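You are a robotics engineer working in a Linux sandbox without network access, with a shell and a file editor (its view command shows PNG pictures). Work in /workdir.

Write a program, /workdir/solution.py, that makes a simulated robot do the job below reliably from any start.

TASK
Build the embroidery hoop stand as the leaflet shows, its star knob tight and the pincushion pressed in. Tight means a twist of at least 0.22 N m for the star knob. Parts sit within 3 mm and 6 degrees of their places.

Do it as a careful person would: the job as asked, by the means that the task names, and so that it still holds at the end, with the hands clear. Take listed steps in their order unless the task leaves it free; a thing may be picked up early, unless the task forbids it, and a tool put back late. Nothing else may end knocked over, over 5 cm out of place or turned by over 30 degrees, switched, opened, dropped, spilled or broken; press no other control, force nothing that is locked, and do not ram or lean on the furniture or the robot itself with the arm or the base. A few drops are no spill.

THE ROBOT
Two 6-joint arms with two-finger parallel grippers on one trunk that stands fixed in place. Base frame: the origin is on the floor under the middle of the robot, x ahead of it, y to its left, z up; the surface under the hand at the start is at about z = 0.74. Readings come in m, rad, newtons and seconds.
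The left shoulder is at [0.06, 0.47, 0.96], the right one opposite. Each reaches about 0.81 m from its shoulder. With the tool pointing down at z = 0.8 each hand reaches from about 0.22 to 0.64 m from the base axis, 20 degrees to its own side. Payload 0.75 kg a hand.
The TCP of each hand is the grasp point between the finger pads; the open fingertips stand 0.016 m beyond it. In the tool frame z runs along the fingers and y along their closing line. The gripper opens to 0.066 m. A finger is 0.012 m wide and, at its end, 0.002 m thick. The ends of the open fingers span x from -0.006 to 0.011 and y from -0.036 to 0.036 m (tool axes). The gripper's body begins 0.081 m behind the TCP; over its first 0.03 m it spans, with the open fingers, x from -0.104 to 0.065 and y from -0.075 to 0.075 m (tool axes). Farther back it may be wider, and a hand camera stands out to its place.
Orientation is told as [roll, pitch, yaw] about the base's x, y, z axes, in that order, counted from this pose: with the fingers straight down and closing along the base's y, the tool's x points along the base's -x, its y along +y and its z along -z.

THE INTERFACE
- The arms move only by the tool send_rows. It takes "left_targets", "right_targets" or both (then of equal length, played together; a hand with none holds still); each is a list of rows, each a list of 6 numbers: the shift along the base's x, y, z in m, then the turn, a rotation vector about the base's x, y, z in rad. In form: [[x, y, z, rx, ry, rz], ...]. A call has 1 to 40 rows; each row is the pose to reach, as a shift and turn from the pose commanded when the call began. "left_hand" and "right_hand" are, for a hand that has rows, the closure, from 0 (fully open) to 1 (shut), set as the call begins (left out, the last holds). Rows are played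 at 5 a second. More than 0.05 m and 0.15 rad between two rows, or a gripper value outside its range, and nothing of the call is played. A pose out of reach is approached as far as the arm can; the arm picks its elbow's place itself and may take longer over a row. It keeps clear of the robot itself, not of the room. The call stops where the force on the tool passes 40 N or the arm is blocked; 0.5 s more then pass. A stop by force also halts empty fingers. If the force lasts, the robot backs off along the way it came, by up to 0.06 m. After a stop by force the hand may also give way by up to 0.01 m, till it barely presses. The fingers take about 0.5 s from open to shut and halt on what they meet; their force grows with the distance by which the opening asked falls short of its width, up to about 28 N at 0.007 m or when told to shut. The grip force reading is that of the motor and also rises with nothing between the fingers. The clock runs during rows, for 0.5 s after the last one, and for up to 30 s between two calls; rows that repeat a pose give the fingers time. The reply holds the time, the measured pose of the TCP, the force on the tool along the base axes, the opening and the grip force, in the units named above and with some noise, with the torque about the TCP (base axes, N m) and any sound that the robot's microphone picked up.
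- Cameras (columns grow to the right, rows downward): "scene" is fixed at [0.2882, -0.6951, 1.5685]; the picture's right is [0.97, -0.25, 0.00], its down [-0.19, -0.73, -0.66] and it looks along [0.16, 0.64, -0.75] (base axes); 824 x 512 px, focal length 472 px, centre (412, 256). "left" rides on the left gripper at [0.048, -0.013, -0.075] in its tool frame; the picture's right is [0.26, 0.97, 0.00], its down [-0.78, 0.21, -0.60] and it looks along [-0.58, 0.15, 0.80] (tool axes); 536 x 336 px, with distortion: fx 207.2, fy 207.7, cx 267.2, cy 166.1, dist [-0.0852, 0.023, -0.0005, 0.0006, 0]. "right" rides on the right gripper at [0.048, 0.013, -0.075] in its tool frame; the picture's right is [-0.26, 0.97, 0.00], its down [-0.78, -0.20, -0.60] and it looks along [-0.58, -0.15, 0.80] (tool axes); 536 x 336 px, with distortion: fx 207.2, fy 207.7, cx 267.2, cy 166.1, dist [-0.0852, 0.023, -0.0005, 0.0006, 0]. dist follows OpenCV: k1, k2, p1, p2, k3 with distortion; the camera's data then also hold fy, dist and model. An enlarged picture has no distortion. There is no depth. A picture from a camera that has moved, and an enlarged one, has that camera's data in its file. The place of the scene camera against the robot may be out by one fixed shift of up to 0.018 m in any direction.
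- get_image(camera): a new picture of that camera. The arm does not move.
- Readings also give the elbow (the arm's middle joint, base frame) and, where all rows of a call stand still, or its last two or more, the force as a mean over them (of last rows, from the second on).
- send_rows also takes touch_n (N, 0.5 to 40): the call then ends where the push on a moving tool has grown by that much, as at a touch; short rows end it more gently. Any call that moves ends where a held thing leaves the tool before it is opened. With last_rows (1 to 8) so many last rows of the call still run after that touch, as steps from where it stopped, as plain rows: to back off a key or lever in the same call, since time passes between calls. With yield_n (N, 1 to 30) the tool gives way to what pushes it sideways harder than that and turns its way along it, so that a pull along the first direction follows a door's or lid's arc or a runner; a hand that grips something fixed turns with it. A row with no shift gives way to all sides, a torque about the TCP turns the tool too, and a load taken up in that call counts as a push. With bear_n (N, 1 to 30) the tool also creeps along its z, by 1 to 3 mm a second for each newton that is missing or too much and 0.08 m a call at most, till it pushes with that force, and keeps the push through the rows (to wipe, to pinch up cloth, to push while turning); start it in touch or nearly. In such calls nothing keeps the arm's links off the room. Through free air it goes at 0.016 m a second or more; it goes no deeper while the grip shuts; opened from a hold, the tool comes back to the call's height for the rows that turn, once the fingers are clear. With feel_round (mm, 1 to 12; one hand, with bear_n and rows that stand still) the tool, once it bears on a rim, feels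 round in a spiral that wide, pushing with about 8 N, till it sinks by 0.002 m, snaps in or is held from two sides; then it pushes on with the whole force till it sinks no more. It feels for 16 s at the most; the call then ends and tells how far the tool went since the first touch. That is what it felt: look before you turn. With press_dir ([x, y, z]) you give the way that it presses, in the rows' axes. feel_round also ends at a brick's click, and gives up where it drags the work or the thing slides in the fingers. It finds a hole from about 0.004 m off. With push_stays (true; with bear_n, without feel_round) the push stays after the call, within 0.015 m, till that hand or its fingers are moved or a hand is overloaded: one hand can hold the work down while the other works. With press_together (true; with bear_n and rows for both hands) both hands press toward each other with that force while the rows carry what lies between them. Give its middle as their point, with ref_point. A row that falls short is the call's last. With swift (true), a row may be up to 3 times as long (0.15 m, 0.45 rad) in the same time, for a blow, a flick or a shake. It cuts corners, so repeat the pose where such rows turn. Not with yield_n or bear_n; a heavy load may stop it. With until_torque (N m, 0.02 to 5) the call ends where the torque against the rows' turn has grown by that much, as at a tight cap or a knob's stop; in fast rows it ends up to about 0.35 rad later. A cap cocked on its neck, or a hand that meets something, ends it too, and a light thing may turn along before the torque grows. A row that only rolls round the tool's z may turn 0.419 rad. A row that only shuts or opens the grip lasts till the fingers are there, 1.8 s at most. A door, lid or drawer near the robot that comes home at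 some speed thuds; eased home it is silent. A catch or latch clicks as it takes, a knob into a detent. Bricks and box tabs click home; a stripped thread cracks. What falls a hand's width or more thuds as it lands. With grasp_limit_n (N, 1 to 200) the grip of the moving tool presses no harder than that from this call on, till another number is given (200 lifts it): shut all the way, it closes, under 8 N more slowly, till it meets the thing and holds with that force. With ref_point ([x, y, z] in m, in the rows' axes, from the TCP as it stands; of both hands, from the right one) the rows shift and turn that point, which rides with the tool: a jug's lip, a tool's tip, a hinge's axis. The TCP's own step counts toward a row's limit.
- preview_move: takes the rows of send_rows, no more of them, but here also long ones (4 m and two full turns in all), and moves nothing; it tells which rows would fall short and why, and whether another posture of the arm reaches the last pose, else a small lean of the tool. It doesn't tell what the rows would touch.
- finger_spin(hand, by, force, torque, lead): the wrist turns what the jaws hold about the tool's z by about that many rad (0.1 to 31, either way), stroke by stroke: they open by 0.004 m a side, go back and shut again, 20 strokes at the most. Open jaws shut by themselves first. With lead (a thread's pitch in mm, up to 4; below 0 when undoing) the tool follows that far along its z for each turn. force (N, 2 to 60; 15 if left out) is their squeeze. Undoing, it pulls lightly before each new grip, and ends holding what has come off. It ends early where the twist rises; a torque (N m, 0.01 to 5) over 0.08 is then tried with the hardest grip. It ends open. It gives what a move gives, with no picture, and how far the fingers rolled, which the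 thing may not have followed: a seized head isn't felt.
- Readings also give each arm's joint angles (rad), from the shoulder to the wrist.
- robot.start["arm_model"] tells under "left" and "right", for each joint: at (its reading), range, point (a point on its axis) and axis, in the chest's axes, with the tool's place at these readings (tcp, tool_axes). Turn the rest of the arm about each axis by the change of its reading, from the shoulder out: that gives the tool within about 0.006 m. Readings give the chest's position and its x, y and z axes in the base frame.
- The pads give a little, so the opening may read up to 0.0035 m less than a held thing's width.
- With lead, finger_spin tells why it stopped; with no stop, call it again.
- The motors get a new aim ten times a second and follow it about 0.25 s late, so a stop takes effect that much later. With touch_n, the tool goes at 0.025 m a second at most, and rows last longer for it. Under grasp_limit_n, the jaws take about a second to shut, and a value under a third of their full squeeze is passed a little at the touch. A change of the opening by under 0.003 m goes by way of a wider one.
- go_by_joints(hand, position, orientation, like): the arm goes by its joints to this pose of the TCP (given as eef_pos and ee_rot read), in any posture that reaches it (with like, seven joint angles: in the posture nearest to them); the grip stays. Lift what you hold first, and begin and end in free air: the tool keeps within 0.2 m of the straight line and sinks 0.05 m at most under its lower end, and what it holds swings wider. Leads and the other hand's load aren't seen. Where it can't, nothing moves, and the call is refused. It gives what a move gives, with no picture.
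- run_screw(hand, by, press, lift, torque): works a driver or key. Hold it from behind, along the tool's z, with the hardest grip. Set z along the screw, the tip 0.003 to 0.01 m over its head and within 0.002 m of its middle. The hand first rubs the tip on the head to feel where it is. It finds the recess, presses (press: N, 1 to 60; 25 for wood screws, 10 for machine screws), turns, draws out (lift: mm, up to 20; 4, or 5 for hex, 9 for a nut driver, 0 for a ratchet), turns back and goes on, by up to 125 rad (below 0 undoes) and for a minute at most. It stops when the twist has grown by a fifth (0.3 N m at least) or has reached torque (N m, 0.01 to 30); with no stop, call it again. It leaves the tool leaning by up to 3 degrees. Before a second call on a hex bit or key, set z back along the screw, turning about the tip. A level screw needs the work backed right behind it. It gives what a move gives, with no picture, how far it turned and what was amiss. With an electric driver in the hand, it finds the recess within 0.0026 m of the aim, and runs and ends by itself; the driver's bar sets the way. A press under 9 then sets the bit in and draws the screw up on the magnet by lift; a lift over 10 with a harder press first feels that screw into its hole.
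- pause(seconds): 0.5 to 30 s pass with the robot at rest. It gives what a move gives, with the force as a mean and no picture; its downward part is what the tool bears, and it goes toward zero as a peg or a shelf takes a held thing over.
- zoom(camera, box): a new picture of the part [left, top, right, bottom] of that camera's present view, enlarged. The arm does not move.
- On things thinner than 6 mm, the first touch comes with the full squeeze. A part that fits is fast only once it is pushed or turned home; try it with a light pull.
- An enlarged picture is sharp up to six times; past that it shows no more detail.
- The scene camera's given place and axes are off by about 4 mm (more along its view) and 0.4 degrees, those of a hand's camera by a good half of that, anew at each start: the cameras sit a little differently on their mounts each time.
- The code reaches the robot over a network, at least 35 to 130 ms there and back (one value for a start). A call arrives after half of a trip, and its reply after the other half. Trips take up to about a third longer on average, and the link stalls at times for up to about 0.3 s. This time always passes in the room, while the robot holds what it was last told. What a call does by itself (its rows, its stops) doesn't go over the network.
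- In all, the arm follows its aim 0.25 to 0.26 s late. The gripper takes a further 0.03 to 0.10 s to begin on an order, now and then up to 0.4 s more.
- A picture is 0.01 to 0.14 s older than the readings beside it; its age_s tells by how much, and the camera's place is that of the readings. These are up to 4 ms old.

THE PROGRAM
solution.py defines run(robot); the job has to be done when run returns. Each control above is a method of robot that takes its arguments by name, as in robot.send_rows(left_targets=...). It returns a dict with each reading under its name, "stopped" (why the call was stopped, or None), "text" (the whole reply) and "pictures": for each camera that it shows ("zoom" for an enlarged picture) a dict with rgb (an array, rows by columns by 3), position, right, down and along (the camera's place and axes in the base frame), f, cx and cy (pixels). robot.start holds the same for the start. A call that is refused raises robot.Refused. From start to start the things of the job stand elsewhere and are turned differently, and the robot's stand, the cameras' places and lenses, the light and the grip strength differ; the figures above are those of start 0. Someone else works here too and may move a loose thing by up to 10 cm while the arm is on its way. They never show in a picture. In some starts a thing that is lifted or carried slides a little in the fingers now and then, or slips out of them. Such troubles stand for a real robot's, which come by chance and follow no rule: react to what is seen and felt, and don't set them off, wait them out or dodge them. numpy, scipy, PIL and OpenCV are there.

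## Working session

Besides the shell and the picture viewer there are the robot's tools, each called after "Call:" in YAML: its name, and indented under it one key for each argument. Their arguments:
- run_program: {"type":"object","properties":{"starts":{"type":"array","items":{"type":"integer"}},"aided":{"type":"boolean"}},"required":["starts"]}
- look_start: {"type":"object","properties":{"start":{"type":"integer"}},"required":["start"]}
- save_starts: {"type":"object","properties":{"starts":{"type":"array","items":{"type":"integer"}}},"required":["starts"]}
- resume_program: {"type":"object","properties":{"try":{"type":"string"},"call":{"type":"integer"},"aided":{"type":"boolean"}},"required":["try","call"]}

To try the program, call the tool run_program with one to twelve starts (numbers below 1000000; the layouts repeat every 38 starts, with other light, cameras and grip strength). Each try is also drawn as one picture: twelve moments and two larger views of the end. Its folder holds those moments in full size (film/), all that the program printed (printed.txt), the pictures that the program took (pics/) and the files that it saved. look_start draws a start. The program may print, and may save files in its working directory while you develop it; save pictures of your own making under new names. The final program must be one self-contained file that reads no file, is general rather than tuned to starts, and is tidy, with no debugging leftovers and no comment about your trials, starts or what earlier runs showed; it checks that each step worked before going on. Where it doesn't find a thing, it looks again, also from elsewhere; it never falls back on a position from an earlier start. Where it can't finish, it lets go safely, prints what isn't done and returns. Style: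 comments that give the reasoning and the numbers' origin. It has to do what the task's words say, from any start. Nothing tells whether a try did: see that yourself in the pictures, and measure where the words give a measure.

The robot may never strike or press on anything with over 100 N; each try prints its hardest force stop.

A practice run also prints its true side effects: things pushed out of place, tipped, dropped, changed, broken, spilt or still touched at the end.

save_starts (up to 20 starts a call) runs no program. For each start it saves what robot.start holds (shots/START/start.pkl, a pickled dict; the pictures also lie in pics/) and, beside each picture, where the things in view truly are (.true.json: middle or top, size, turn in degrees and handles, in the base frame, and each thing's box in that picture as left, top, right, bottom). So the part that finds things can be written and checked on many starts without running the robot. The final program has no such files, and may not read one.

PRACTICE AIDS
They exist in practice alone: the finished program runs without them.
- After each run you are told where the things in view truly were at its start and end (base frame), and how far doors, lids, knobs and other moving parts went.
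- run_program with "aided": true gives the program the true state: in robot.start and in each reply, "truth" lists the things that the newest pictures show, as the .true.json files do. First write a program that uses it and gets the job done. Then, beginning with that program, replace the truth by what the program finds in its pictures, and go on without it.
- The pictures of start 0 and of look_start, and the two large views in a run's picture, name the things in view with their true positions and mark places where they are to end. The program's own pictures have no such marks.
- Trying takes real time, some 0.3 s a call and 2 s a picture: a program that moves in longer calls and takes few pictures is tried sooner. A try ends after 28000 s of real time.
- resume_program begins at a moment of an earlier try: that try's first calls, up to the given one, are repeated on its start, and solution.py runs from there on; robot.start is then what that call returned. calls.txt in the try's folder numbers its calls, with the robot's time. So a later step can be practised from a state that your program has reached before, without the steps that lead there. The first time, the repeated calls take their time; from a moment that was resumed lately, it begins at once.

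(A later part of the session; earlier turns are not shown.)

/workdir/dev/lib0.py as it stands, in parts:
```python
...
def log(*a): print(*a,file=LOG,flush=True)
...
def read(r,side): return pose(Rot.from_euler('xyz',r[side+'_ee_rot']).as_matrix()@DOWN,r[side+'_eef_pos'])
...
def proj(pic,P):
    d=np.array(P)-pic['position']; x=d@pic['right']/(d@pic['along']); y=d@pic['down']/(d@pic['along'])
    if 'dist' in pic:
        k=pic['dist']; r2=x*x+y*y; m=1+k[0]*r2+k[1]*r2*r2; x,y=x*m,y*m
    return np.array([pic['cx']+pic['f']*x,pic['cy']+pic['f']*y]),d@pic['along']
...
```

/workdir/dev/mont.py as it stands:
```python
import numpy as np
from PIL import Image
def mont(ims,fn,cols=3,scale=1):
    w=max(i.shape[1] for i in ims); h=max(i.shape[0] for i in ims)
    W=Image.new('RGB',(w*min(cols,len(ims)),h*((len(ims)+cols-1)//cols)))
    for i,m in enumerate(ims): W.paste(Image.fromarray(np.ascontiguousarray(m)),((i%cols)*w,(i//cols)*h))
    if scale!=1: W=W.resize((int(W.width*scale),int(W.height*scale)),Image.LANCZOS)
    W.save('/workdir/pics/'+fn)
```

View /workdir/pics/a.png

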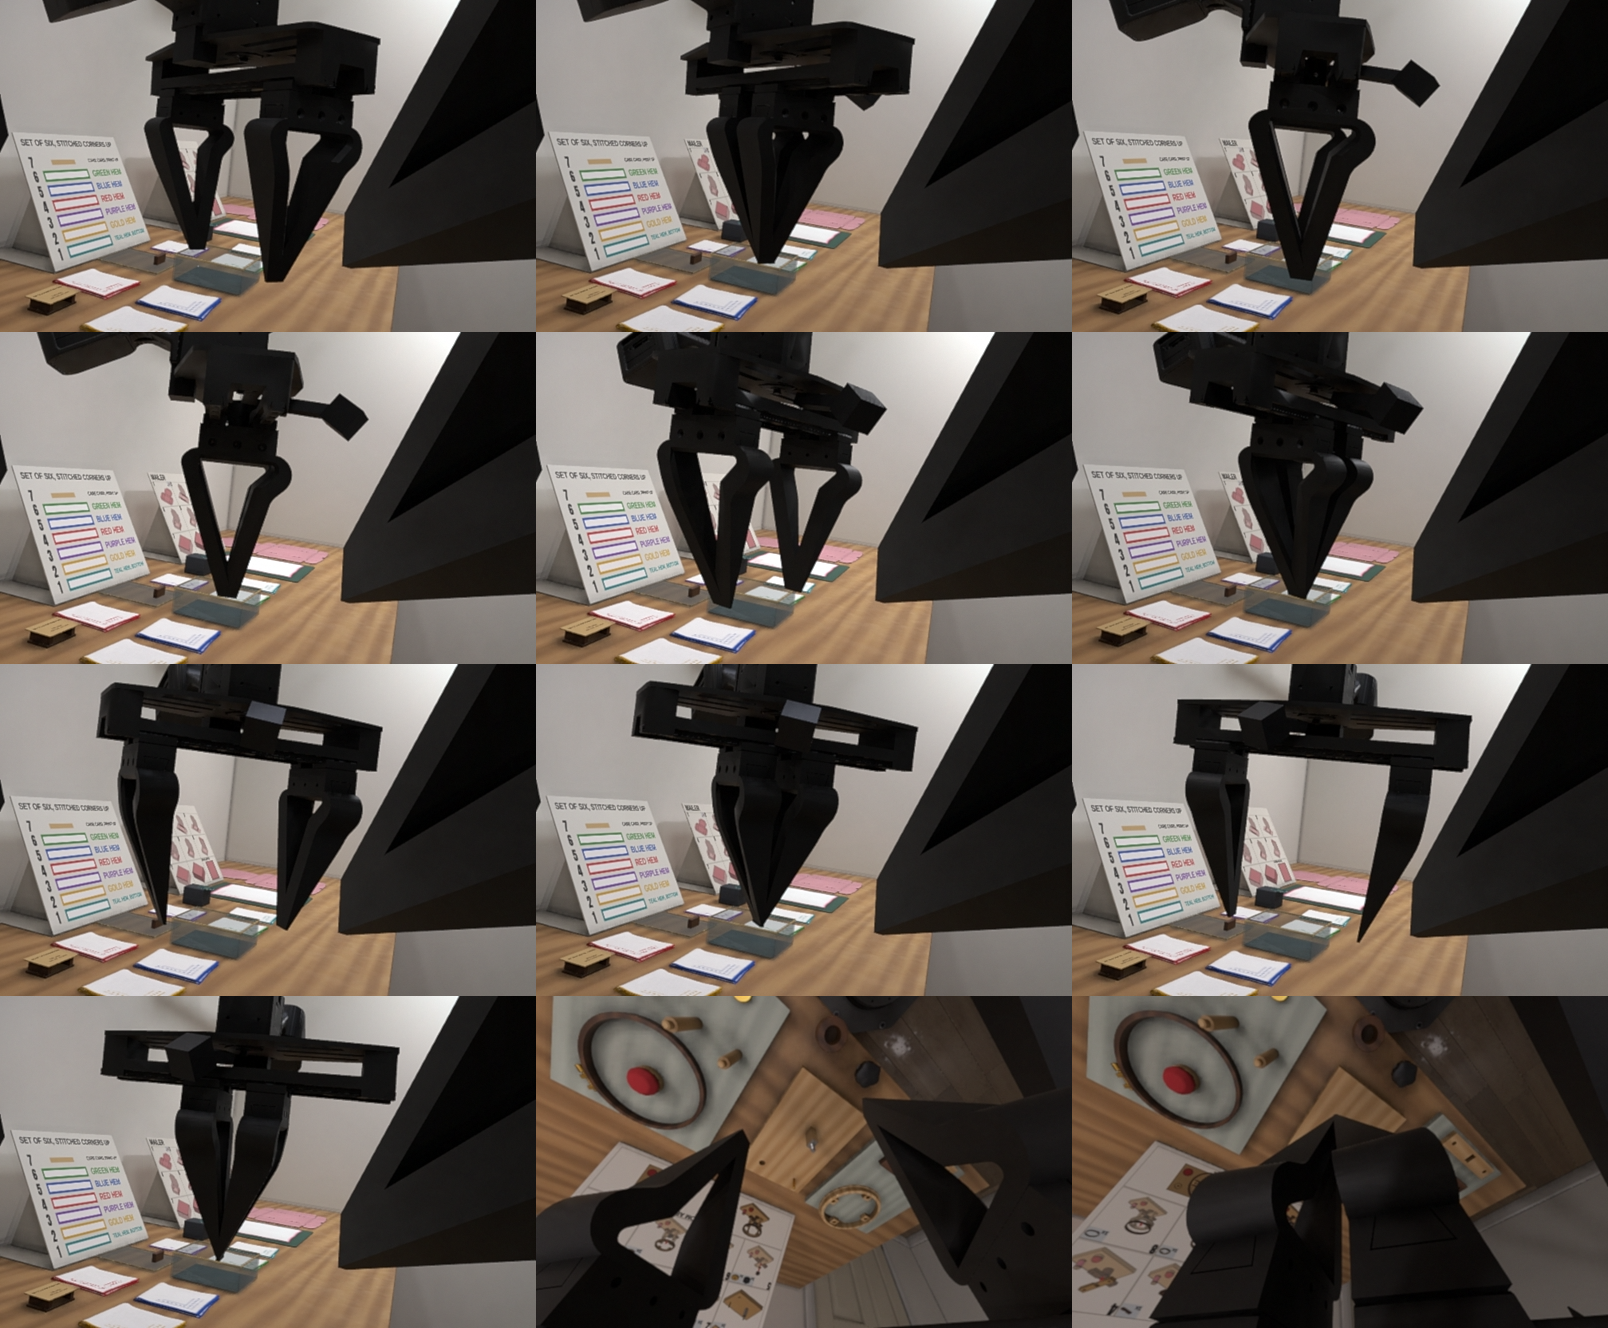

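```bash
mkdir -p /workdir/src; cd /workdir/dev; python3 -c "
from mont import *; import pickle,glob,cv2
tr,o=pickle.load(open('../runs/005_start18/d.pkl','rb'))
def c(i,x,y,s=1.0,g=1):
    m=o[i]['zoom']['rgb'][::-1,::-1]; h=int(110/s)
    m=m[max(0,y-h):y+h,x-h:x+h]; m=cv2.resize(m,(440,440),interpolation=cv2.INTER_CUBIC)
    return (255*(m/255.)**g).astype('uint8')
s=pickle.load(open('../runs/006_start18/d.pkl','rb'))
print([x['name'] for x in s[:20]])
def d(n,g=1,k=0,h=110,x=412,y=256):
    m=[x['zoom']['rgb'] for x in s if x['name']==n][k]; m=cv2.resize(m[y-h:y+h,x-h:x+h],(440,440),interpolation=cv2.INTER_CUBIC)
    return (255*(m/255.)**g).astype('uint8')
mont([c(2,288,188,1,.45),c(3,275,195,1,.45),d('star knob',.45),c(16,290,150,1.5),c(7,266,180),c(9,262,180),c(25,150,220,1.2),d('dark outer hoop',.8,0,70,650,400)],'a.png',4,1)"
```

```text
['hoop stand base', 'hoop stand base', 'hoop stand base', 'round column', 'dark cross arm', 'pale cross arm', 'thick washer', 'rose cotton spool', 'lugged inner hoop', 'dark outer hoop', 'hoop leg', 'hoop leg', 'hoop leg', 'hoop leg', 'star knob', 'pincushion', 'hoop parts board', 'grip', 'grip', 'grip']
```

View /workdir/pics/a.png

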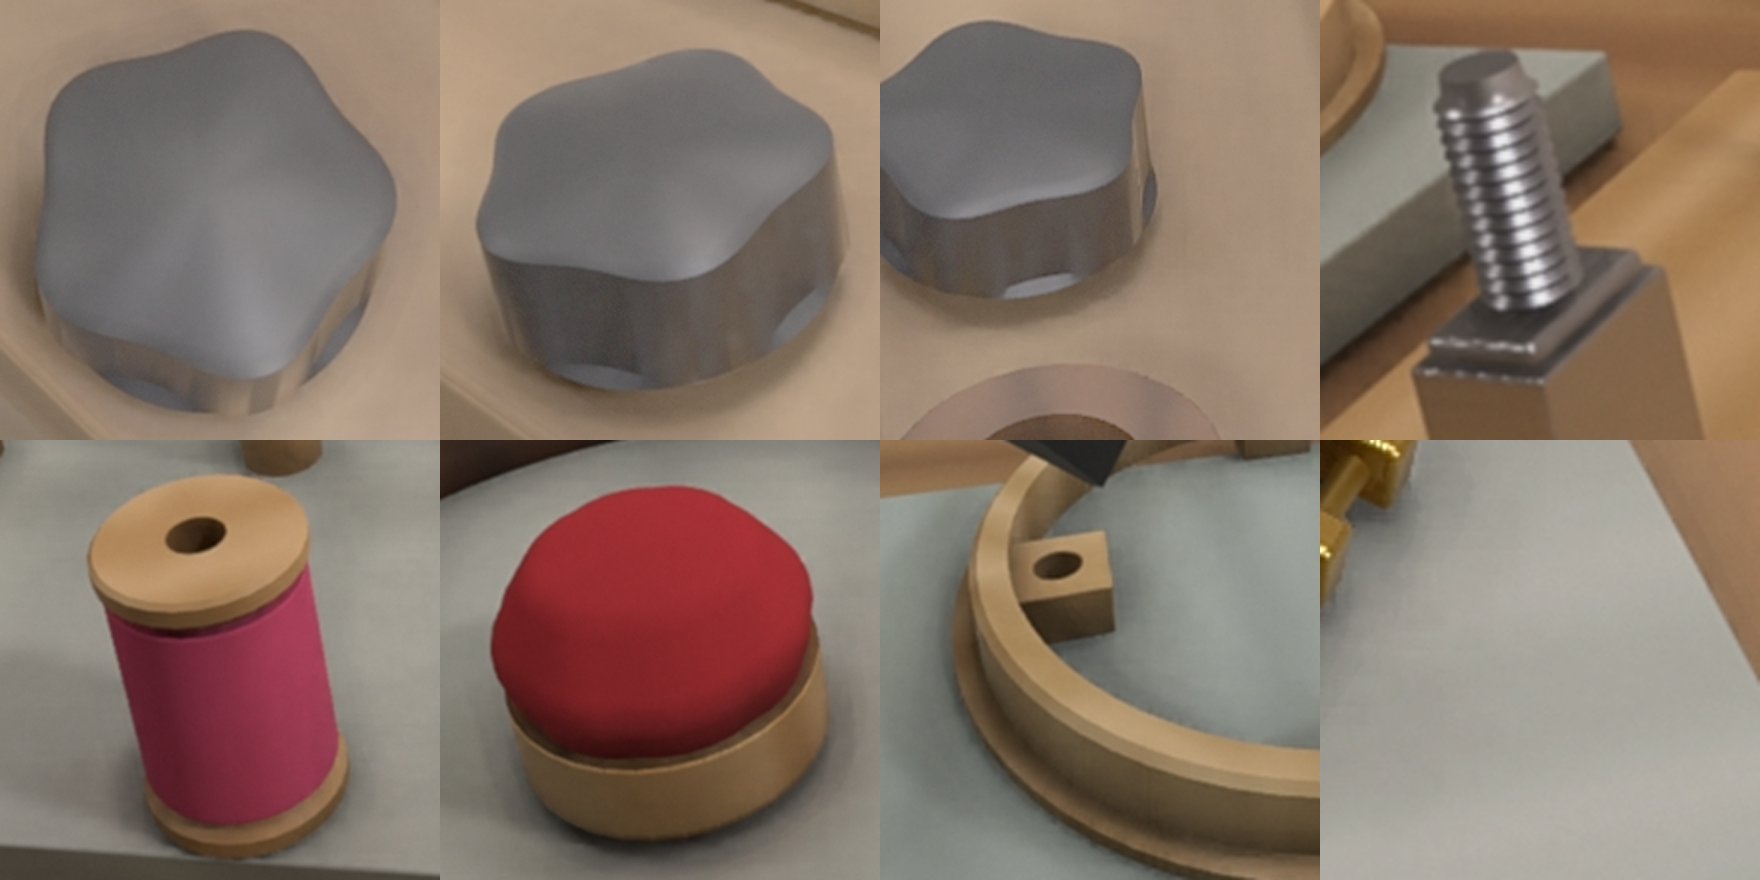

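```bash
cd /workdir; cat > src/a_geom.py <<'EOF'
import itertools

import cv2
import numpy as np
from scipy.spatial import ConvexHull
from scipy.spatial.transform import Rotation

MM = 1e-3
DEG = np.pi / 180
TABLE_Z = 0.74  # given with the robot
EX, EY, EZ = np.eye(3)


# ---------------------------------------------------------------- poses

def turn(vector):
    return cv2.Rodrigues(np.asarray(vector, float))[0]


def turn_of(R):
    return Rotation.from_matrix(R).as_rotvec()


def pose(R=np.eye(3), at=(0, 0, 0)):
    T = np.eye(4)
    T[:3, :3], T[:3, 3] = R, at
    return T


def upright(at, yaw=0.0):
    return pose(turn(EZ * yaw), at)


def inverse(T):
    return pose(T[:3, :3].T, -T[:3, :3].T @ T[:3, 3])


def carry(T, points):
    return np.asarray(points) @ T[:3, :3].T + T[:3, 3]


def shifted(T, by):
    return pose(T[:3, :3], T[:3, 3] + by)


def nudged(T, twist):
    """T shifted by twist[:3] and turned about its own origin by twist[3:]."""
    return pose(turn(twist[3:]) @ T[:3, :3], T[:3, 3] + twist[:3])


def twist_between(A, B):
    """The twist with nudged(A, twist) == B."""
    return np.r_[B[:3, 3] - A[:3, 3], turn_of(B[:3, :3] @ A[:3, :3].T)]


def length(v):
    return np.linalg.norm(v, axis=-1)


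def unit(v):
    return v / np.maximum(length(v), 1e-12)[..., None]


def swing(a, b):
    """The smallest rotation that takes the direction a to the direction b."""
    axis = np.cross(a, b)
    if length(axis) < 1e-9:
        axis = np.cross(a, np.eye(3)[np.argmin(np.abs(a))]) * 1e-9
    return turn(unit(axis) * np.arctan2(length(axis), a @ b))


def tilt_of(T):
    return np.arccos(np.clip(T[2, 2], -1, 1))


def yaw_of(T):
    return np.arctan2(T[1, 0], T[0, 0])


def heading(angle):
    return np.stack([np.cos(angle), np.sin(angle), 0 * angle], -1)


def grid(*axes):
    return np.stack(np.meshgrid(*axes, indexing="ij"), -1).reshape(-1, len(axes))


EOF
cat > src/b_shape.py <<'EOF'
# ---------------------------------------------------------------- shapes

class Shape:
    """A solid made of convex pieces (given in mm), with points along its edges.

    The distance function tells what hides what and what would touch what; the
    edge points are what is looked for in the pictures.
    """

    def __init__(self, spacing):
        self.spacing = spacing * MM
        self.solids, self.holes, self.paints = [], [], []
        self._sharp, self._round, self._skin = [], [np.zeros((0, 12))], []

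    def _between(self, a, b):
        n = max(1, int(length(b - a) / self.spacing + 0.47))
        return a + (b - a) * ((np.arange(n) + 0.5) / n)[:, None]

    def _add(self, distance, paint):
        if paint is None:
            self.holes.append(distance)
        else:
            self.solids.append(distance)
            self.paints.append(paint)
        return self

    def hull(self, corners, paint):
        """The convex hull of the corners; without a paint it is cut away."""
        corners = np.asarray(corners, float) * MM
        hull = ConvexHull(corners)
        planes = hull.equations
        for i, (face, neighbours) in enumerate(zip(hull.simplices, hull.neighbors)):
            for k, j in enumerate(neighbours):
                if i < j and planes[i, :3] @ planes[j, :3] < 0.99:
                    a, b = corners[np.delete(face, k)]
                    self._sharp += [np.r_[p, unit(b - a)] for p in self._between(a, b)]
        planes = np.unique(planes.round(9), axis=0)
        return self._add(lambda P: (planes[:, :3] @ P.T + planes[:, 3:]).max(0), paint)

    def box(self, x, y, z, paint):
        return self.hull(list(itertools.product(x, y, z)), paint)

    def lathe(self, profile, paint, at=(0, 0), lobes=0.0, smooth=False):
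        """A convex, anticlockwise (radius, height) profile turned about a vertical axis.

        lobes is the depth of a five-fold wave in the radius; a smooth profile
        has no corners to be seen.
        """
        profile, lobes = np.asarray(profile, float) * MM, lobes * MM
        centre = np.r_[at, 0] * MM
        ends = np.roll(profile, -1, 0)
        normals = unit(ends - profile)[:, ::-1] * [1, -1]
        real = (profile[:, 0] > 0) | (ends[:, 0] > 0)

        def ring(r, z, angle):
            wave = lobes * np.cos(5 * angle)
            along = (r + wave)[:, None] * heading(angle + np.pi / 2) \
                - (5 * lobes * np.sin(5 * angle))[:, None] * heading(angle)
            return centre + (r + wave)[:, None] * heading(angle) + z * EZ, unit(along)

        for r, z in profile[profile[:, 0] > 0] if not smooth else []:
            n = max(14, int(2 * np.pi * r / self.spacing))
            self._sharp += list(np.hstack(ring(r, z, np.arange(n) * 2 * np.pi / n)))
        # A curved face shows an edge only where it turns away from the eye. Keep
        # the seams between 5 degree facets, with the normals to either side.
        seams = np.arange(72) * 5 * DEG
        for a, b in zip(profile[real], ends[real]):
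            dr, dz = unit(b - a)
            for r, z in self._between(a, b) if abs(dz) > 1e-6 else []:
                sides = [unit(np.cross(ring(r, z, angle)[1], dr * heading(angle) + dz * EZ))
                         for angle in (seams - 2.5 * DEG, seams + 2.5 * DEG)]
                self._round.append(np.hstack([ring(r, z, seams)[0], dr * heading(seams) + dz * EZ, *sides]))
        normals, offsets = normals[real], (normals * profile).sum(1)[real, None]

        def distance(P):
            x, y = P[:, 0] - centre[0], P[:, 1] - centre[1]
            r = np.sqrt(x * x + y * y) - (lobes * np.cos(5 * np.arctan2(y, x)) if lobes else 0)
            return (normals[:, :1] * r + normals[:, 1:] * P[:, 2] - offsets).max(0)

        return self._add(distance, paint)

    def rod(self, r, z0, z1, paint, at=(0, 0), bore=0.0, bevel=(0, 0)):
        """A cylinder or tube, with bevels at its lower and upper outer edge."""
        low = [(r - bevel[0], z0), (r, z0 + bevel[0])] if bevel[0] else [(r, z0)]
        high = [(r, z1 - bevel[1]), (r - bevel[1], z1)] if bevel[1] else [(r, z1)]
        return self.lathe([(bore, z0)] + low + high + [(bore, z1)], paint, at)

    def distance(self, P):
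        """Signed distance of points from the surface (a lower bound near corners)."""
        d = np.min([solid(P) for solid in self.solids], 0)
        for hole in self.holes:
            d = np.maximum(d, -hole(P))
        return d

    def done(self):
        """Drop the edges that are buried or cut away, by probing all round each."""
        sharp = np.array(self._sharp)
        P, along = sharp[:, :3], sharp[:, 3:]
        u = unit(np.cross(along, [0.31, 0.52, 0.79]))
        angle = (np.arange(24) + 0.5) * 15 * DEG
        probes = np.cos(angle)[:, None, None] * u + np.sin(angle)[:, None, None] * np.cross(along, u)
        free = self.distance((P + 0.15 * MM * probes).reshape(-1, 3)).reshape(24, -1) > 0
        count = free.sum(0)
        keep = (count > 2) & (count < 22) & (np.abs(count - 12) > 1)
        self.sharp = np.hstack([P, along, unit((probes * free[..., None]).sum(0))])[keep]
        seams = np.vstack(self._round)
        out = unit(seams[:, 6:9] + seams[:, 9:])
        keep = (self.distance(seams[:, :3] + 0.1 * MM * out) > 0) \
            & (self.distance(seams[:, :3] - 0.1 * MM * out) < 0)
        self.seams = np.hstack([seams[:, :6], out, seams[:, 6:]])[keep]
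        points = np.vstack([self.sharp[:, :3], self.seams[:, :3]])
        self.low, self.high = points.min(0), points.max(0)
        self.centre = (self.low + self.high) / 2
        self.radius = length(points - self.centre).max()
        self.points = points[np.unique((points / (4 * MM)).round(), axis=0, return_index=True)[1]]
        return self

    def edges(self, eye):
        """Rows of (point, tangent, outward, is outline) for the edges that face the eye."""
        to_eye = unit(eye - self.sharp[:, :3]) * 0.2 * MM
        facing = self.distance(self.sharp[:, :3] + to_eye) > 0
        outline = self.distance(self.sharp[:, :3] - to_eye) > 0
        to_eye = eye - self.seams[:, :3]
        limb = (to_eye * self.seams[:, 9:12]).sum(1) * (to_eye * self.seams[:, 12:]).sum(1) < 0
        return np.vstack([np.c_[self.sharp, outline][facing], np.c_[self.seams[limb, :9], np.ones(limb.sum())]])

    def hides(self, P, eye, margin=0.0):
        """Which of the points are hidden from the eye by this shape grown by margin."""
        way, far = unit(eye - P), length(eye - P)
        slope = np.where(np.abs(way) < 1e-9, 1e-9, way)
        a, b = (self.low - margin - P) / slope, (self.high + margin - P) / slope
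        t = np.maximum(np.minimum(a, b).max(1), 0.3 * MM)
        end = np.minimum(np.maximum(a, b).min(1), far - 20 * MM)
        hidden = np.zeros(len(P), bool)
        live = np.flatnonzero(t < end)
        for step in range(40):
            if not len(live):
                break
            d = self.distance(P[live] + t[live, None] * way[live]) - margin
            hidden[live[d < 0]] = True
            t[live] += np.maximum(d, (0.5 + 0.15 * step) * MM)
            live = live[(d >= 0) & (t[live] < end[live])]
        return hidden


class Body:
    """Something with a pose in its parent's frame, or in the room's if it has none."""

    def __init__(self, name, shape=None, local=np.eye(4), parent=None, margin=0.0):
        self.name, self.shape, self.local, self.parent = name, shape, local, parent
        self.margin = margin  # how much larger than its shape it may look

    @property
    def T(self):
        return self.local if self.parent is None else self.parent.T @ self.local

    @property
    def centre(self):
        return carry(self.T, self.shape.centre)

    @property
    def points(self):
        return carry(self.T, self.shape.points)

    def chain(self):
        return [self] + (self.parent.chain() if self.parent else [])

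    def attach(self, parent):
        T = self.T
        self.parent, self.local = parent, T if parent is None else inverse(parent.T) @ T

    def distance(self, P):
        return self.shape.distance(carry(inverse(self.T), P))


EOF
cat > src/d_vision.py <<'EOF'
# ---------------------------------------------------------------- fitting shapes to pictures

def camera_pose(picture):
    axes = np.column_stack([picture["right"], picture["down"], picture["along"]])
    u, _, vt = np.linalg.svd(axes)
    return pose(u @ vt, picture["position"])


def sample(image, uv):
    """Bilinear values at (rows, columns, 2) places; pixel centres lie at half numbers."""
    uv = (uv - 0.5).astype(np.float32)
    return cv2.remap(image, uv[..., 0], uv[..., 1], cv2.INTER_LINEAR, borderMode=cv2.BORDER_CONSTANT)


class View:
    """An enlarged (so undistorted) picture and the camera body that took it."""

    # Log brightness and two log colour ratios. The ratios count more, as shadows
    # and wood grain hardly change them.
    CHANNELS = np.array([[1 / 3, 1 / 3, 1 / 3], [1.3, -1.3, 0], [0, 1.0, -1.0]], np.float32)

    def __init__(self, picture, camera):
        self.rgb, self.camera = picture["rgb"], camera
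        self.f, self.c = picture["f"], np.array([picture["cx"], picture["cy"]])
        self.size = np.array(self.rgb.shape[1::-1])
        self.image = cv2.transform(np.log(self.rgb.astype(np.float32) + 30), self.CHANNELS)
        self._slopes = {}

    def slopes(self, level):
        """The picture's gradient across and down, at 1 / 2**level of its size."""
        if level not in self._slopes:
            w, h = self.size >> level
            image = cv2.resize(self.image[:h << level, :w << level], (w, h), interpolation=cv2.INTER_AREA)
            image = cv2.GaussianBlur(image, (0, 0), 0.6 if level else 0.9)
            self._slopes[level] = [cv2.Sobel(image, -1, dx, 1 - dx, scale=1 / 8) for dx in (1, 0)]
        return self._slopes[level]

    def project(self, P):
        Q = carry(inverse(self.camera.T), P)
        depth = np.maximum(Q[..., 2], 1 * MM)
        return self.c + self.f * Q[..., :2] / depth[..., None], depth

    def holds(self, uv):
        return ((uv > 3) & (uv < self.size - 3)).all(-1)

    def hidden(self, P, blockers):
        hidden = np.zeros(len(P), bool)
        for body in blockers:
            back = inverse(body.T)
            live = np.flatnonzero(~hidden)
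            hidden[live] = body.shape.hides(carry(back, P[live]), carry(back, self.camera.T[:3, 3]), body.margin)
        return hidden


class Trace:
    """The visible edge points of one body in one view, and the edges found near them."""

    def __init__(self, view, body, blockers):
        self.view, self.body = view, body
        T = body.T
        edges = body.shape.edges(carry(inverse(T), view.camera.T[:3, 3]))
        edges = edges[view.holds(view.project(carry(T, edges[:, :3]))[0])]
        starts = carry(T, edges[:, :3] + 0.2 * MM * edges[:, 6:9])
        self.edges = edges[~view.hidden(starts, [body] + [b for b in blockers if b is not body])]

    def look(self, reach):
        """Find the edges in the picture within reach (m) across each point."""
        view, T = self.view, self.body.T
        self.uv, depth = view.project(carry(T, self.edges[:, :3]))
        along = view.project(carry(T, self.edges[:, :3] + 0.1 * MM * self.edges[:, 3:6]))[0] - self.uv
        self.normal = unit(along)[:, ::-1] * [1, -1]
        self.scale = view.f / depth
        # Points closer together than 6 px tell nothing new, and inner creases
        # are fainter and less sharply placed than outlines.
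        spacing = length(along) * self.body.shape.spacing / (0.1 * MM)
        self.share = np.minimum(spacing / 6, 1) * np.where(self.edges[:, 9] > 0, 1, 0.4)
        self.reach = np.maximum(reach * self.scale, 2.5)
        level = int(np.clip(np.log2(np.median(self.reach) / 5), 0, 3))
        n = min(int(self.reach.max()) >> level, 16) + 2
        steps = np.arange(-n, n + 1)
        places = self.uv[:, None] / 2 ** level + steps[:, None] * self.normal[:, None]
        gx, gy = (sample(g, places) for g in view.slopes(level))
        nx, ny = self.normal.T[..., None, None]
        slope = length(gx * nx + gy * ny)
        before, here, after = slope[:, :-2], slope[:, 1:-1], slope[:, 2:]
        clear = np.maximum(here - 1.2 * length(gx * ny - gy * nx)[:, 1:-1], 0)
        peak = (here > before) & (here >= after)
        # Grain and noise have slopes of about 0.01 a pixel, real edges 0.03 and more.
        # Sharpening leaves faint echoes beside a strong edge.
        floor = np.maximum(0.02, 0.35 * clear.max(1, keepdims=True))
        self.strength = peak * clear ** 2 / (clear ** 2 + floor ** 2)
        fine = 0.5 * (after - before) / np.maximum(2 * here - before - after, 1e-9)
        self.offset = (steps[1:-1] + np.clip(fine, -0.5, 0.5)) * 2 ** level

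    def match(self, tightness):
        """Points in the room, their distance (px) from the likeliest edge, and its credit."""
        P = carry(self.body.T, self.edges[:, :3])
        moved = ((self.view.project(P)[0] - self.uv) * self.normal).sum(1)
        gap = self.offset - moved[:, None]
        width = np.maximum(self.reach * tightness, 1.0)[:, None]
        credit = self.strength * np.exp(-0.5 * (gap / width) ** 2)
        best = np.arange(len(P)), credit.argmax(1)
        return P, gap[best], credit[best]

    def pull(self, P):
        """How a shift of each point in the room moves it across its edge (px per m)."""
        C = self.view.camera.T
        Q = carry(inverse(C), P)
        inward = -(self.normal * Q[:, :2]).sum(1) / Q[:, 2]
        return (np.c_[self.normal, inward] * (self.view.f / Q[:, 2:])) @ C[:3, :3].T


def spread(shift, tilt, yaw=None, height=None):
    """Standard deviations (mm, degrees) of a pose as a twist."""
    return np.r_[np.array([shift, shift, shift if height is None else height]) * MM,
                 np.array([tilt, tilt, tilt if yaw is None else yaw]) * DEG]


class Fit:
    """Moves the free bodies until the seen bodies' edges lie on those in the pictures.

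    free maps each body that may move (a part, a hand, a camera) to the spread of
    its pose, in its parent's axes; reaches are the search widths (mm), coarse to
    fine. Afterwards support() tells how well each body was borne out.
    """

    def __init__(self, views, seen, free, blockers=(), reaches=(5, 2.5, 1.2, 0.6), priors=None):
        self.free = free
        self.priors = {body: body.local for body in free} | (priors or {})
        self.slot = {body: slice(6 * i, 6 * i + 6) for i, body in enumerate(free)}
        for i, reach in enumerate(reaches):
            if i == 0 or i == len(reaches) - 2:
                traces = [Trace(view, body, blockers) for view in views for body in seen]
                self.traces = [trace for trace in traces if len(trace.edges) > 3]
            for trace in self.traces:
                trace.look(reach * MM)
            for tightness in (0.7, 0.45, 0.3) if free else ():
                self._step(tightness)

    def _rows(self, trace, tightness):
        P, gap, credit = trace.match(tightness)
        pull = trace.pull(P)
        J = np.zeros((len(P), 6 * len(self.free)))
        for sign, chain in ((1, trace.body.chain()), (-1, trace.view.camera.chain())):
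            for body in chain:
                if body in self.free:
                    axes = body.parent.T[:3, :3] if body.parent else np.eye(3)
                    J[:, self.slot[body]] += sign * np.c_[pull @ axes, np.cross(P - body.T[:3, 3], pull) @ axes]
        # An edge is good to 0.4 px and a model to 0.1 mm, and neighbours err alike,
        # so about six points count as one measurement.
        variance = 6 * (0.4 ** 2 + (0.1 * MM * trace.scale) ** 2 + (0.15 * trace.reach * tightness) ** 2)
        return J, gap, trace.share * credit / variance

    def _step(self, tightness):
        stiffness = 1 / np.concatenate(list(self.free.values())) ** 2
        self.information = np.diag(stiffness)
        drive = stiffness * np.concatenate([twist_between(b.local, self.priors[b]) for b in self.free])
        for trace in self.traces:
            J, gap, weight = self._rows(trace, tightness)
            self.information += J.T @ (J * weight[:, None])
            drive += J.T @ (gap * weight)
        step = np.linalg.solve(self.information, drive)
        for body in self.free:
            body.local = nudged(body.local, step[self.slot[body]])

    def support(self, *bodies, view=None):
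        """(share of the bodies' visible edges that was found, how many points that is)."""
        found = total = 0.0
        for trace in self.traces:
            if trace.body in bodies and view in (None, trace.view):
                found += trace.share @ trace.match(0.6)[2]
                total += trace.share.sum()
        return found / max(total, 1.0), found

    def covariance(self, body):
        return np.linalg.inv(self.information)[self.slot[body], self.slot[body]]


EOF
cat > dev/models.py <<'EOF'
def base(h=18,px=-40,pw=7,ph=70,sw=6,sh=72,sr=3.8,top=91,qx=85,qy=42,qr=2.5,qh=48,hx=85,hy=-42,hr=6.5):
    return (Shape(3).box((-115,115),(-75,75),(0,h),'wood').box((px-pw,px+pw),(-pw,pw),(h,ph),'steel').box((px-sw,px+sw),(-sw,sw),(ph,sh),'steel')
      .rod(sr,sh,top,'steel',at=(px,0),bevel=(0,1)).rod(qr,h,qh,'brass',at=(qx,qy),bevel=(0,1)).rod(hr,h-12,h,None,at=(hx,hy)).done())
def column(r=20,b=11,h=36,c=.5): return Shape(2).rod(r,0,h,'dark',bore=b,bevel=(c,c)).done()
def arm(z0,z1,l,w,h,n,sx,sy,hx,hr):
    s=Shape(2.5).box((-l,l),(-w,w),(0,h),'x').box((-n,n),(-w,w),(z0,z1),None).box((-sx,sx),(-sy,sy),(0,z0) if z0 else (z1,h),None)
    return s.rod(hr,0,h,None,at=(hx,0)).rod(hr,0,h,None,at=(-hx,0)).done()
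def dark(w=16,h=14,n=16.5,d=7,sx=7.5,sy=7.5,hx=60,hr=4.4): return arm(d,h,76,w,h,n,sx,sy,hx,hr)
def pale(w=16,h=14,n=16.5,d=7,sx=7.5,sy=9,hx=60,hr=4.4): return arm(0,d,76,w,h,n,sx,sy,hx,hr)
def washer(r=13.5,b=4.4,h=6,c=.6): return Shape(1.5).rod(r,0,h,'brass',bore=b,bevel=(c,c)).done()
def spool(r=12.5,b=3.5,h=40,t=3,tr=12,g=4): return Shape(1.5).rod(r,0,t,'wood',bore=b,bevel=(.4,.4)).rod(r,h-t,h,'wood',bore=b,bevel=(.4,.4)).rod(10,t,h-t,'rose',bore=b).rod(tr,g,h-g,'rose',bore=b).done()
def inner(ri=70,ro=77,h=17,c=1.5,ft=3,l0=51,lw=9,lh=12,lz=0.01,hx=60,hr=4.6):
    s=Shape(3).rod(ro,ft,h,'wood',bore=ri,bevel=(0,c)).rod(80.5,0,ft,'wood',bore=ri)
    for k in (1,-1):
        s.box((k*l0,k*72),(-lw,lw),(lz,lh),'wood').box((-lw,lw),(k*l0,k*72),(lz,lh),'wood').rod(hr,lz,lh,None,at=(k*hx,0)).rod(hr,lz,lh,None,at=(0,k*hx))
    return s.done()
def outer(ri=77.5,h=14,a=7,b=13,y=-94,z0=2,z1=12):
    s=Shape(3).rod(83,0,h,'dark',bore=ri)
    for k in (1,-1): s.box((k*a,k*b),(y,-81),(z0,z1),'brass')
    return s.done()
def leg(r=7,tr=4,z1=82,c=1,z0=11,h=92): return Shape(1.5).rod(r,z0,z1,'wood').rod(tr,z1,h,'wood',bevel=(0,c)).done()
def knob(r=17.6,a=1.4,h=22,fr=19,fh=3): return Shape(1.5).lathe([(0,fh),(r,fh),(r,h),(0,h)],'black',lobes=a).rod(fr,0,fh,'black').done()
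def cushion(r=20,h=23,dr=20,dz=30,top=43,p=2.5):
    a=np.radians(np.arange(-30,90,12)); prof=[(dr*np.cos(t)**(2/p),dz+(top-dz)*np.sign(t)*abs(np.sin(t))**(2/p)) for t in a]
    return Shape(2).rod(r,10,h,'wood').lathe([(0,prof[0][1])]+prof+[(0,top)],'red',smooth=True).done()
def board(): return Shape(6).box((-120,120),(-150,150),(0,16),'green').done()
M={'hoop stand base':base,'round column':column,'dark cross arm':dark,'pale cross arm':pale,'thick washer':washer,'rose cotton spool':spool,'lugged inner hoop':inner,'dark outer hoop':outer,'hoop leg':leg,'star knob':knob,'pincushion':cushion,'hoop parts board':board,'leg parts board':board}
def true_pose(t):
    T=upright([t['centre'][0],t['centre'][1],t['foot_top_z'][0]],t['yaw']*DEG)
    if t['name']=='dark outer hoop': T=T@pose(at=[0,5.5*MM,0])
    return T
EOF
cat > dev/draw.py <<'EOF'
import numpy as np, cv2
def draw(view,traces,k=1,crop=False,size=None):
    m=cv2.resize(view.rgb,None,fx=k,fy=k,interpolation=cv2.INTER_CUBIC); m=(255*(m/255.)**.7).astype('uint8'); al=[]
    for t in traces:
        if t.view is not view: continue
        P,gap,cr=t.match(0.6); uv=view.project(P)[0]; al.append(uv*k)
        for (u,v),c in zip(uv,cr): cv2.circle(m,(int((u*k-.5)*16),int((v*k-.5)*16)),14,(0,255,0) if c>.4 else (0,120,255),-1,cv2.LINE_AA,4)
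    if crop and al:
        al=np.vstack(al); c=(al.min(0)+al.max(0))/2; h=(al.max(0)-al.min(0)).max()/2*1.15+10
        m=cv2.getRectSubPix(m,(int(2*h),int(2*h)),tuple(c))
        if size: m=cv2.resize(m,(size,size),interpolation=cv2.INTER_AREA)
    if view.camera.T[2,1]>0: m=m[::-1,::-1]
    return m
EOF
cat > dev/cal1.py <<'EOF'
import pickle,sys,time,inspect
for f in ['../src/a_geom.py','../src/b_shape.py','../src/d_vision.py','models.py']: exec(open(f).read())
from mont import mont; from draw import draw
np.set_printoptions(precision=2,suppress=True,linewidth=200)
tr,o=pickle.load(open('../runs/005_start18/d.pkl','rb'))
obs=[(x['name'],x['zoom'],tr[x['name']],'h') for i,x in enumerate(o) if i not in (18,19)]
for s in (18,13): obs+=[(x['name'],x['zoom'],x['truth'],'s%d'%s) for x in pickle.load(open(f'../runs/006_start{s}/d.pkl','rb')) if x['name']!='grip' and x['truth']['tilt']==0]
def slide(view,body,rng):
    t=Trace(view,body,[]); t.look(1*MM); lev=1; gx,gy=view.slopes(lev)
    a=(gx*gx-gy*gy).sum(2); b=2*(gx*gy).sum(2); e=(gx*gx+gy*gy).sum(2)+.04**2
    F=cv2.GaussianBlur(np.dstack([a/e,b/e]),(0,0),1.); n=t.normal; w=np.c_[n[:,0]**2-n[:,1]**2,2*n[:,0]*n[:,1]]*t.share[:,None]
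    R=rng*MM*np.median(t.scale)/2; g=grid(*[np.arange(-R,R,1.5)]*2)
    sc=(sample(F,t.uv[None]/2+g[:,None])*w).sum((1,2)); d=g[sc.argmax()]*2/np.median(t.scale)
    body.local=shifted(body.local,view.camera.T[:3,:2]@d)
ims=[]
for name in sys.argv[1:]:
    full=[n for n in M if M[n].__name__==name][0]; fn=M[full]
    par={k:float(v.default) for k,v in inspect.signature(fn).parameters.items()}; p0=dict(par)
    items=[]
    sh=fn(**par)
    for n,z,t,kind in obs:
        if n!=full: continue
        v=View(z,Body('cam',local=camera_pose(z))); b=Body(n,sh,true_pose(t))
        if len(Trace(v,b,[]).edges)<10: continue
        slide(v,b,22 if kind!='h' else 12); items.append((v,b,kind,b.local))
    for it in range(7):
        sh=fn(**par); K=list(par); H=np.eye(len(K))/2**2; g=np.array([p0[k]-par[k] for k in K])/2**2
        shs=[fn(**(par|{k:par[k]+1e-3})) for k in K]; fits=[]
        for v,b,kind,T0 in items:
            b.shape=sh
            F=Fit([v],[b],{b:spread(6,3,5) if kind=='h' else spread(8,.4,1)},reaches=(5,3,2) if it<2 else (2,1.2) if it<4 else (1,.6),priors={b:T0}); fits.append(F)
            t=F.traces[0]; J,gap,w=F._rows(t,.5); P=carry(b.T,t.edges[:,:3]); pull=t.pull(P)@b.T[:3,:3]
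            from scipy.spatial import cKDTree
            D=[]
            for s2 in shs:
                A=np.vstack([s2.sharp[:,:3],s2.seams[:,:3]]); dd,ii=cKDTree(A).query(t.edges[:,:3]); d=(A[ii]-t.edges[:,:3])*(dd<2e-5)[:,None]
                D.append((d*pull).sum(1)/1e-3)
            D=np.array(D).T; B=J.T@(D*w[:,None])
            H+=D.T@(D*w[:,None])-B.T@np.linalg.solve(F.information,B); g+=D.T@(gap*w)
        st=np.linalg.solve(H,g)
        for k,d in zip(K,st): par[k]+=np.clip(d,-1.5,1.5)
        if 'c' in par: par['c']=max(par['c'],.2)
    print(name,', '.join('%s=%.2f(%.2f)'%(k,par[k],s) for k,s in zip(K,np.sqrt(np.diag(np.linalg.inv(H))))),[round(float(F.support(i[1])[0]),2) for F,i in zip(fits,items)])
    ims+=[draw(i[0],F.traces,2,True,380) for F,i in zip(fits,items)][:4 if name!='base' else 12]
mont(ims,'a.png',4)
EOF
cd dev; time python3 cal1.py base dark pale
```

```text
base h=19.49(0.11), px=-38.19(0.11), pw=7.84(0.04), ph=70.50(0.21), sw=7.03(0.09), sh=70.72(0.21), sr=3.60(0.06), top=89.67(0.22), qx=83.11(0.17), qy=42.61(0.19), qr=2.66(0.06), qh=48.46(0.24), hx=86.06(0.33), hy=-41.40(0.44), hr=7.35(0.26) [0.62, 0.43, 0.38, 0.54, 0.58, 0.47, 0.7, 0.56, 0.54, 0.55]
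dark w=15.97(0.04), h=13.37(0.14), n=16.42(0.07), d=6.80(0.18), sx=6.96(0.16), sy=6.59(0.09), hx=60.00(0.11), hr=4.32(0.06) [0.82, 0.29, 0.8, 0.82]
pale w=15.80(0.04), h=13.62(0.18), n=14.54(0.36), d=6.94(0.22), sx=6.46(0.09), sy=9.50(0.10), hx=60.07(0.12), hr=4.29(0.07) [0.32, 0.22, 0.8, 0.87]
real	0m6.697s
user	0m6.339s
sys	0m0.553s
```

View /workdir/pics/a.png

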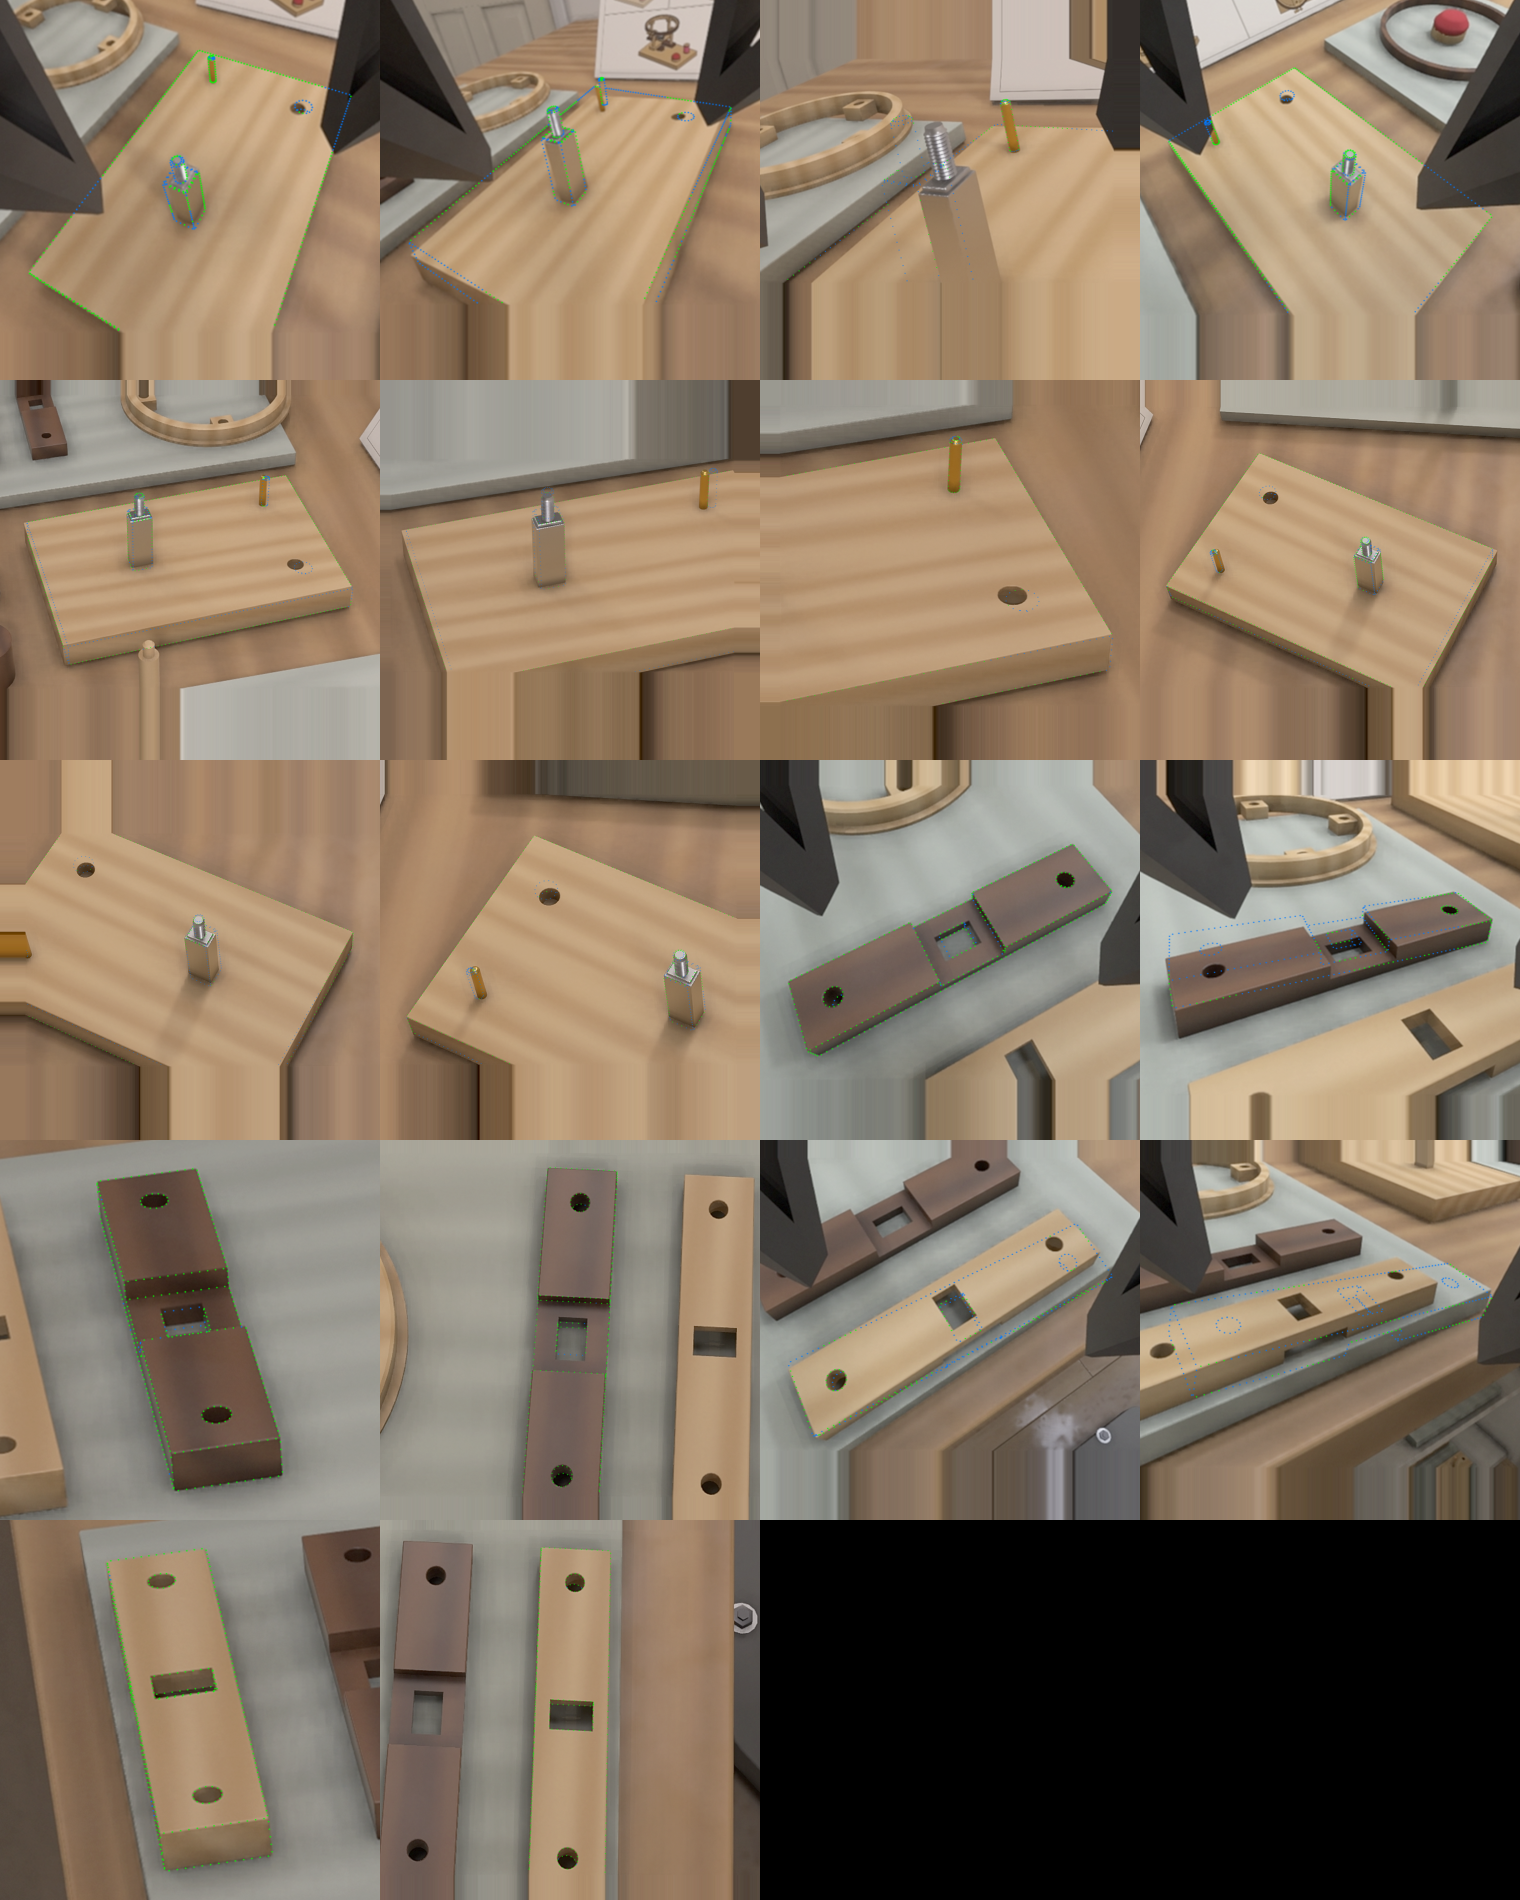

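```bash
cd /workdir/dev; python3 - <<'EOF'
s=open('models.py').read()
s=s.replace("def base(h=18,px=-40,pw=7,ph=70,sw=6,sh=72,sr=3.8,top=91,qx=85,qy=42,qr=2.5,qh=48,hx=85,hy=-42,hr=6.5)","def base(h=20,px=-35,pw=9,py=6,ph=68,sw=8,sy=5,sh=69.5,sr=3.8,top=90,qx=86,qy=42,qr=2.5,qh=49,hx=85,hy=-39,hr=6.2)")
s=s.replace("(-pw,pw)","(-py,py)").replace("(-sw,sw)","(-sy,sy)")
s=s.replace("sx=7.5,sy=7.5","sx=9.5,sy=6.5").replace("sx=7.5,sy=9","sx=6.5,sy=9.5")
open('models.py','w').write(s)
s=open('cal1.py').read()
s=s.replace("        slide(v,b,22 if kind!='h' else 12); items","""        rng=np.random.default_rng(0); T0=b.local; best=(-1,)
        for k in range(40 if kind=='h' else 5):
            b.local=nudged(T0,rng.normal(size=6)*(spread(4,2.5) if kind=='h' else spread(4,0,.4)))
            if len(Trace(v,b,[]).edges)<10: continue
            slide(v,b,22 if kind!='h' else 15)
            F=Fit([v],[b],{b:spread(6,3,5) if kind=='h' else spread(8,.4,1)},reaches=(4,3,2,1)); best=max(best,(F.support(b)[0],k,b.local))
        b.local=best[2]; items""")
s=s.replace("[:4 if name!='base' else 12]","[:3]").replace("mont(ims,'a.png',4)","mont(ims,'a.png',6)").replace("2,True,380","1.5 if i[2]=='h' else 1,True,300")
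open('cal1.py','w').write(s)
EOF
time python3 cal1.py base dark pale column washer spool inner outer leg knob cushion
```

```text
base h=20.95(0.07), px=-35.07(0.07), pw=8.85(0.05), py=5.80(0.07), ph=68.03(0.16), sw=8.51(0.08), sy=5.40(0.10), sh=69.15(0.16), sr=3.83(0.04), top=88.06(0.17), qx=82.84(0.11), qy=42.10(0.10), qr=2.29(0.06), qh=50.61(0.15), hx=82.14(0.12), hy=-38.01(0.12), hr=6.50(0.08) [0.7, 0.69, 0.69, 0.66, 0.77, 0.52, 0.79, 0.8, 0.82, 0.79]
dark w=15.99(0.03), h=13.36(0.09), n=16.46(0.07), d=6.44(0.13), sx=9.43(0.10), sy=6.49(0.07), hx=60.02(0.10), hr=4.30(0.06) [0.84, 0.86, 0.83, 0.84]
pale w=15.90(0.03), h=13.65(0.11), n=14.31(0.33), d=6.90(0.17), sx=6.41(0.08), sy=9.46(0.09), hx=60.09(0.10), hr=4.28(0.06) [0.84, 0.83, 0.81, 0.87]
column r=20.30(0.07), b=11.00(0.06), h=35.28(0.15), c=0.63(0.06) [0.72, 0.78, 0.78, 0.85]
washer r=13.59(0.11), b=4.21(0.06), h=5.70(0.12), c=0.58(0.06) [0.81, 0.79, 0.83]
spool r=12.88(nan), b=3.31(0.08), h=34.77(nan), t=2.10(nan), tr=11.94(nan), g=1.81(0.14) [0.65, 0.51, 0.47, 0.73]
inner ri=68.96(0.04), ro=76.01(0.04), h=16.97(0.06), c=1.44(0.05), ft=2.87(0.09), l0=50.15(0.05), lw=9.90(0.04), lh=11.75(0.08), lz=0.18(0.12), hx=60.03(0.07), hr=4.68(0.05) [0.7, 0.76, 0.81, 0.81]
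outer ri=76.75(0.04), h=13.35(0.07), a=7.18(1.33), b=13.15(1.41), y=-93.34(0.76), z0=2.23(1.11), z1=12.05(1.10) [0.76, 0.67, 0.8, 0.79]
leg r=6.97(0.03), tr=3.99(0.04), z1=81.59(0.30), c=0.20(0.07), z0=11.09(0.29), h=91.17(0.31) [0.76, 0.81, 0.76, 0.83, 0.85, 0.85, 0.85, 0.75, 0.74, 0.69]
knob r=18.58(nan), a=1.34(0.04), h=21.05(0.25), fr=18.35(nan), fh=3.83(0.19) [0.69, 0.6, 0.45, 0.43]
cushion r=19.84(0.14), h=23.18(0.22), dr=20.12(0.19), dz=27.35(0.32), top=45.34(1.15), p=1.57(0.11) [0.78, 0.7, 0.78, 0.81]/workdir/dev/cal1.py:49: RuntimeWarning: invalid value encountered in sqrt
  print(name,', '.join('%s=%.2f(%.2f)'%(k,par[k],s) for k,s in zip(K,np.sqrt(np.diag(np.linalg.inv(H))))),[round(float(F.support(i[1])[0]),2) for F,i in zip(fits,items)])

real	0m45.680s
user	0m46.848s
sys	0m1.232s
```

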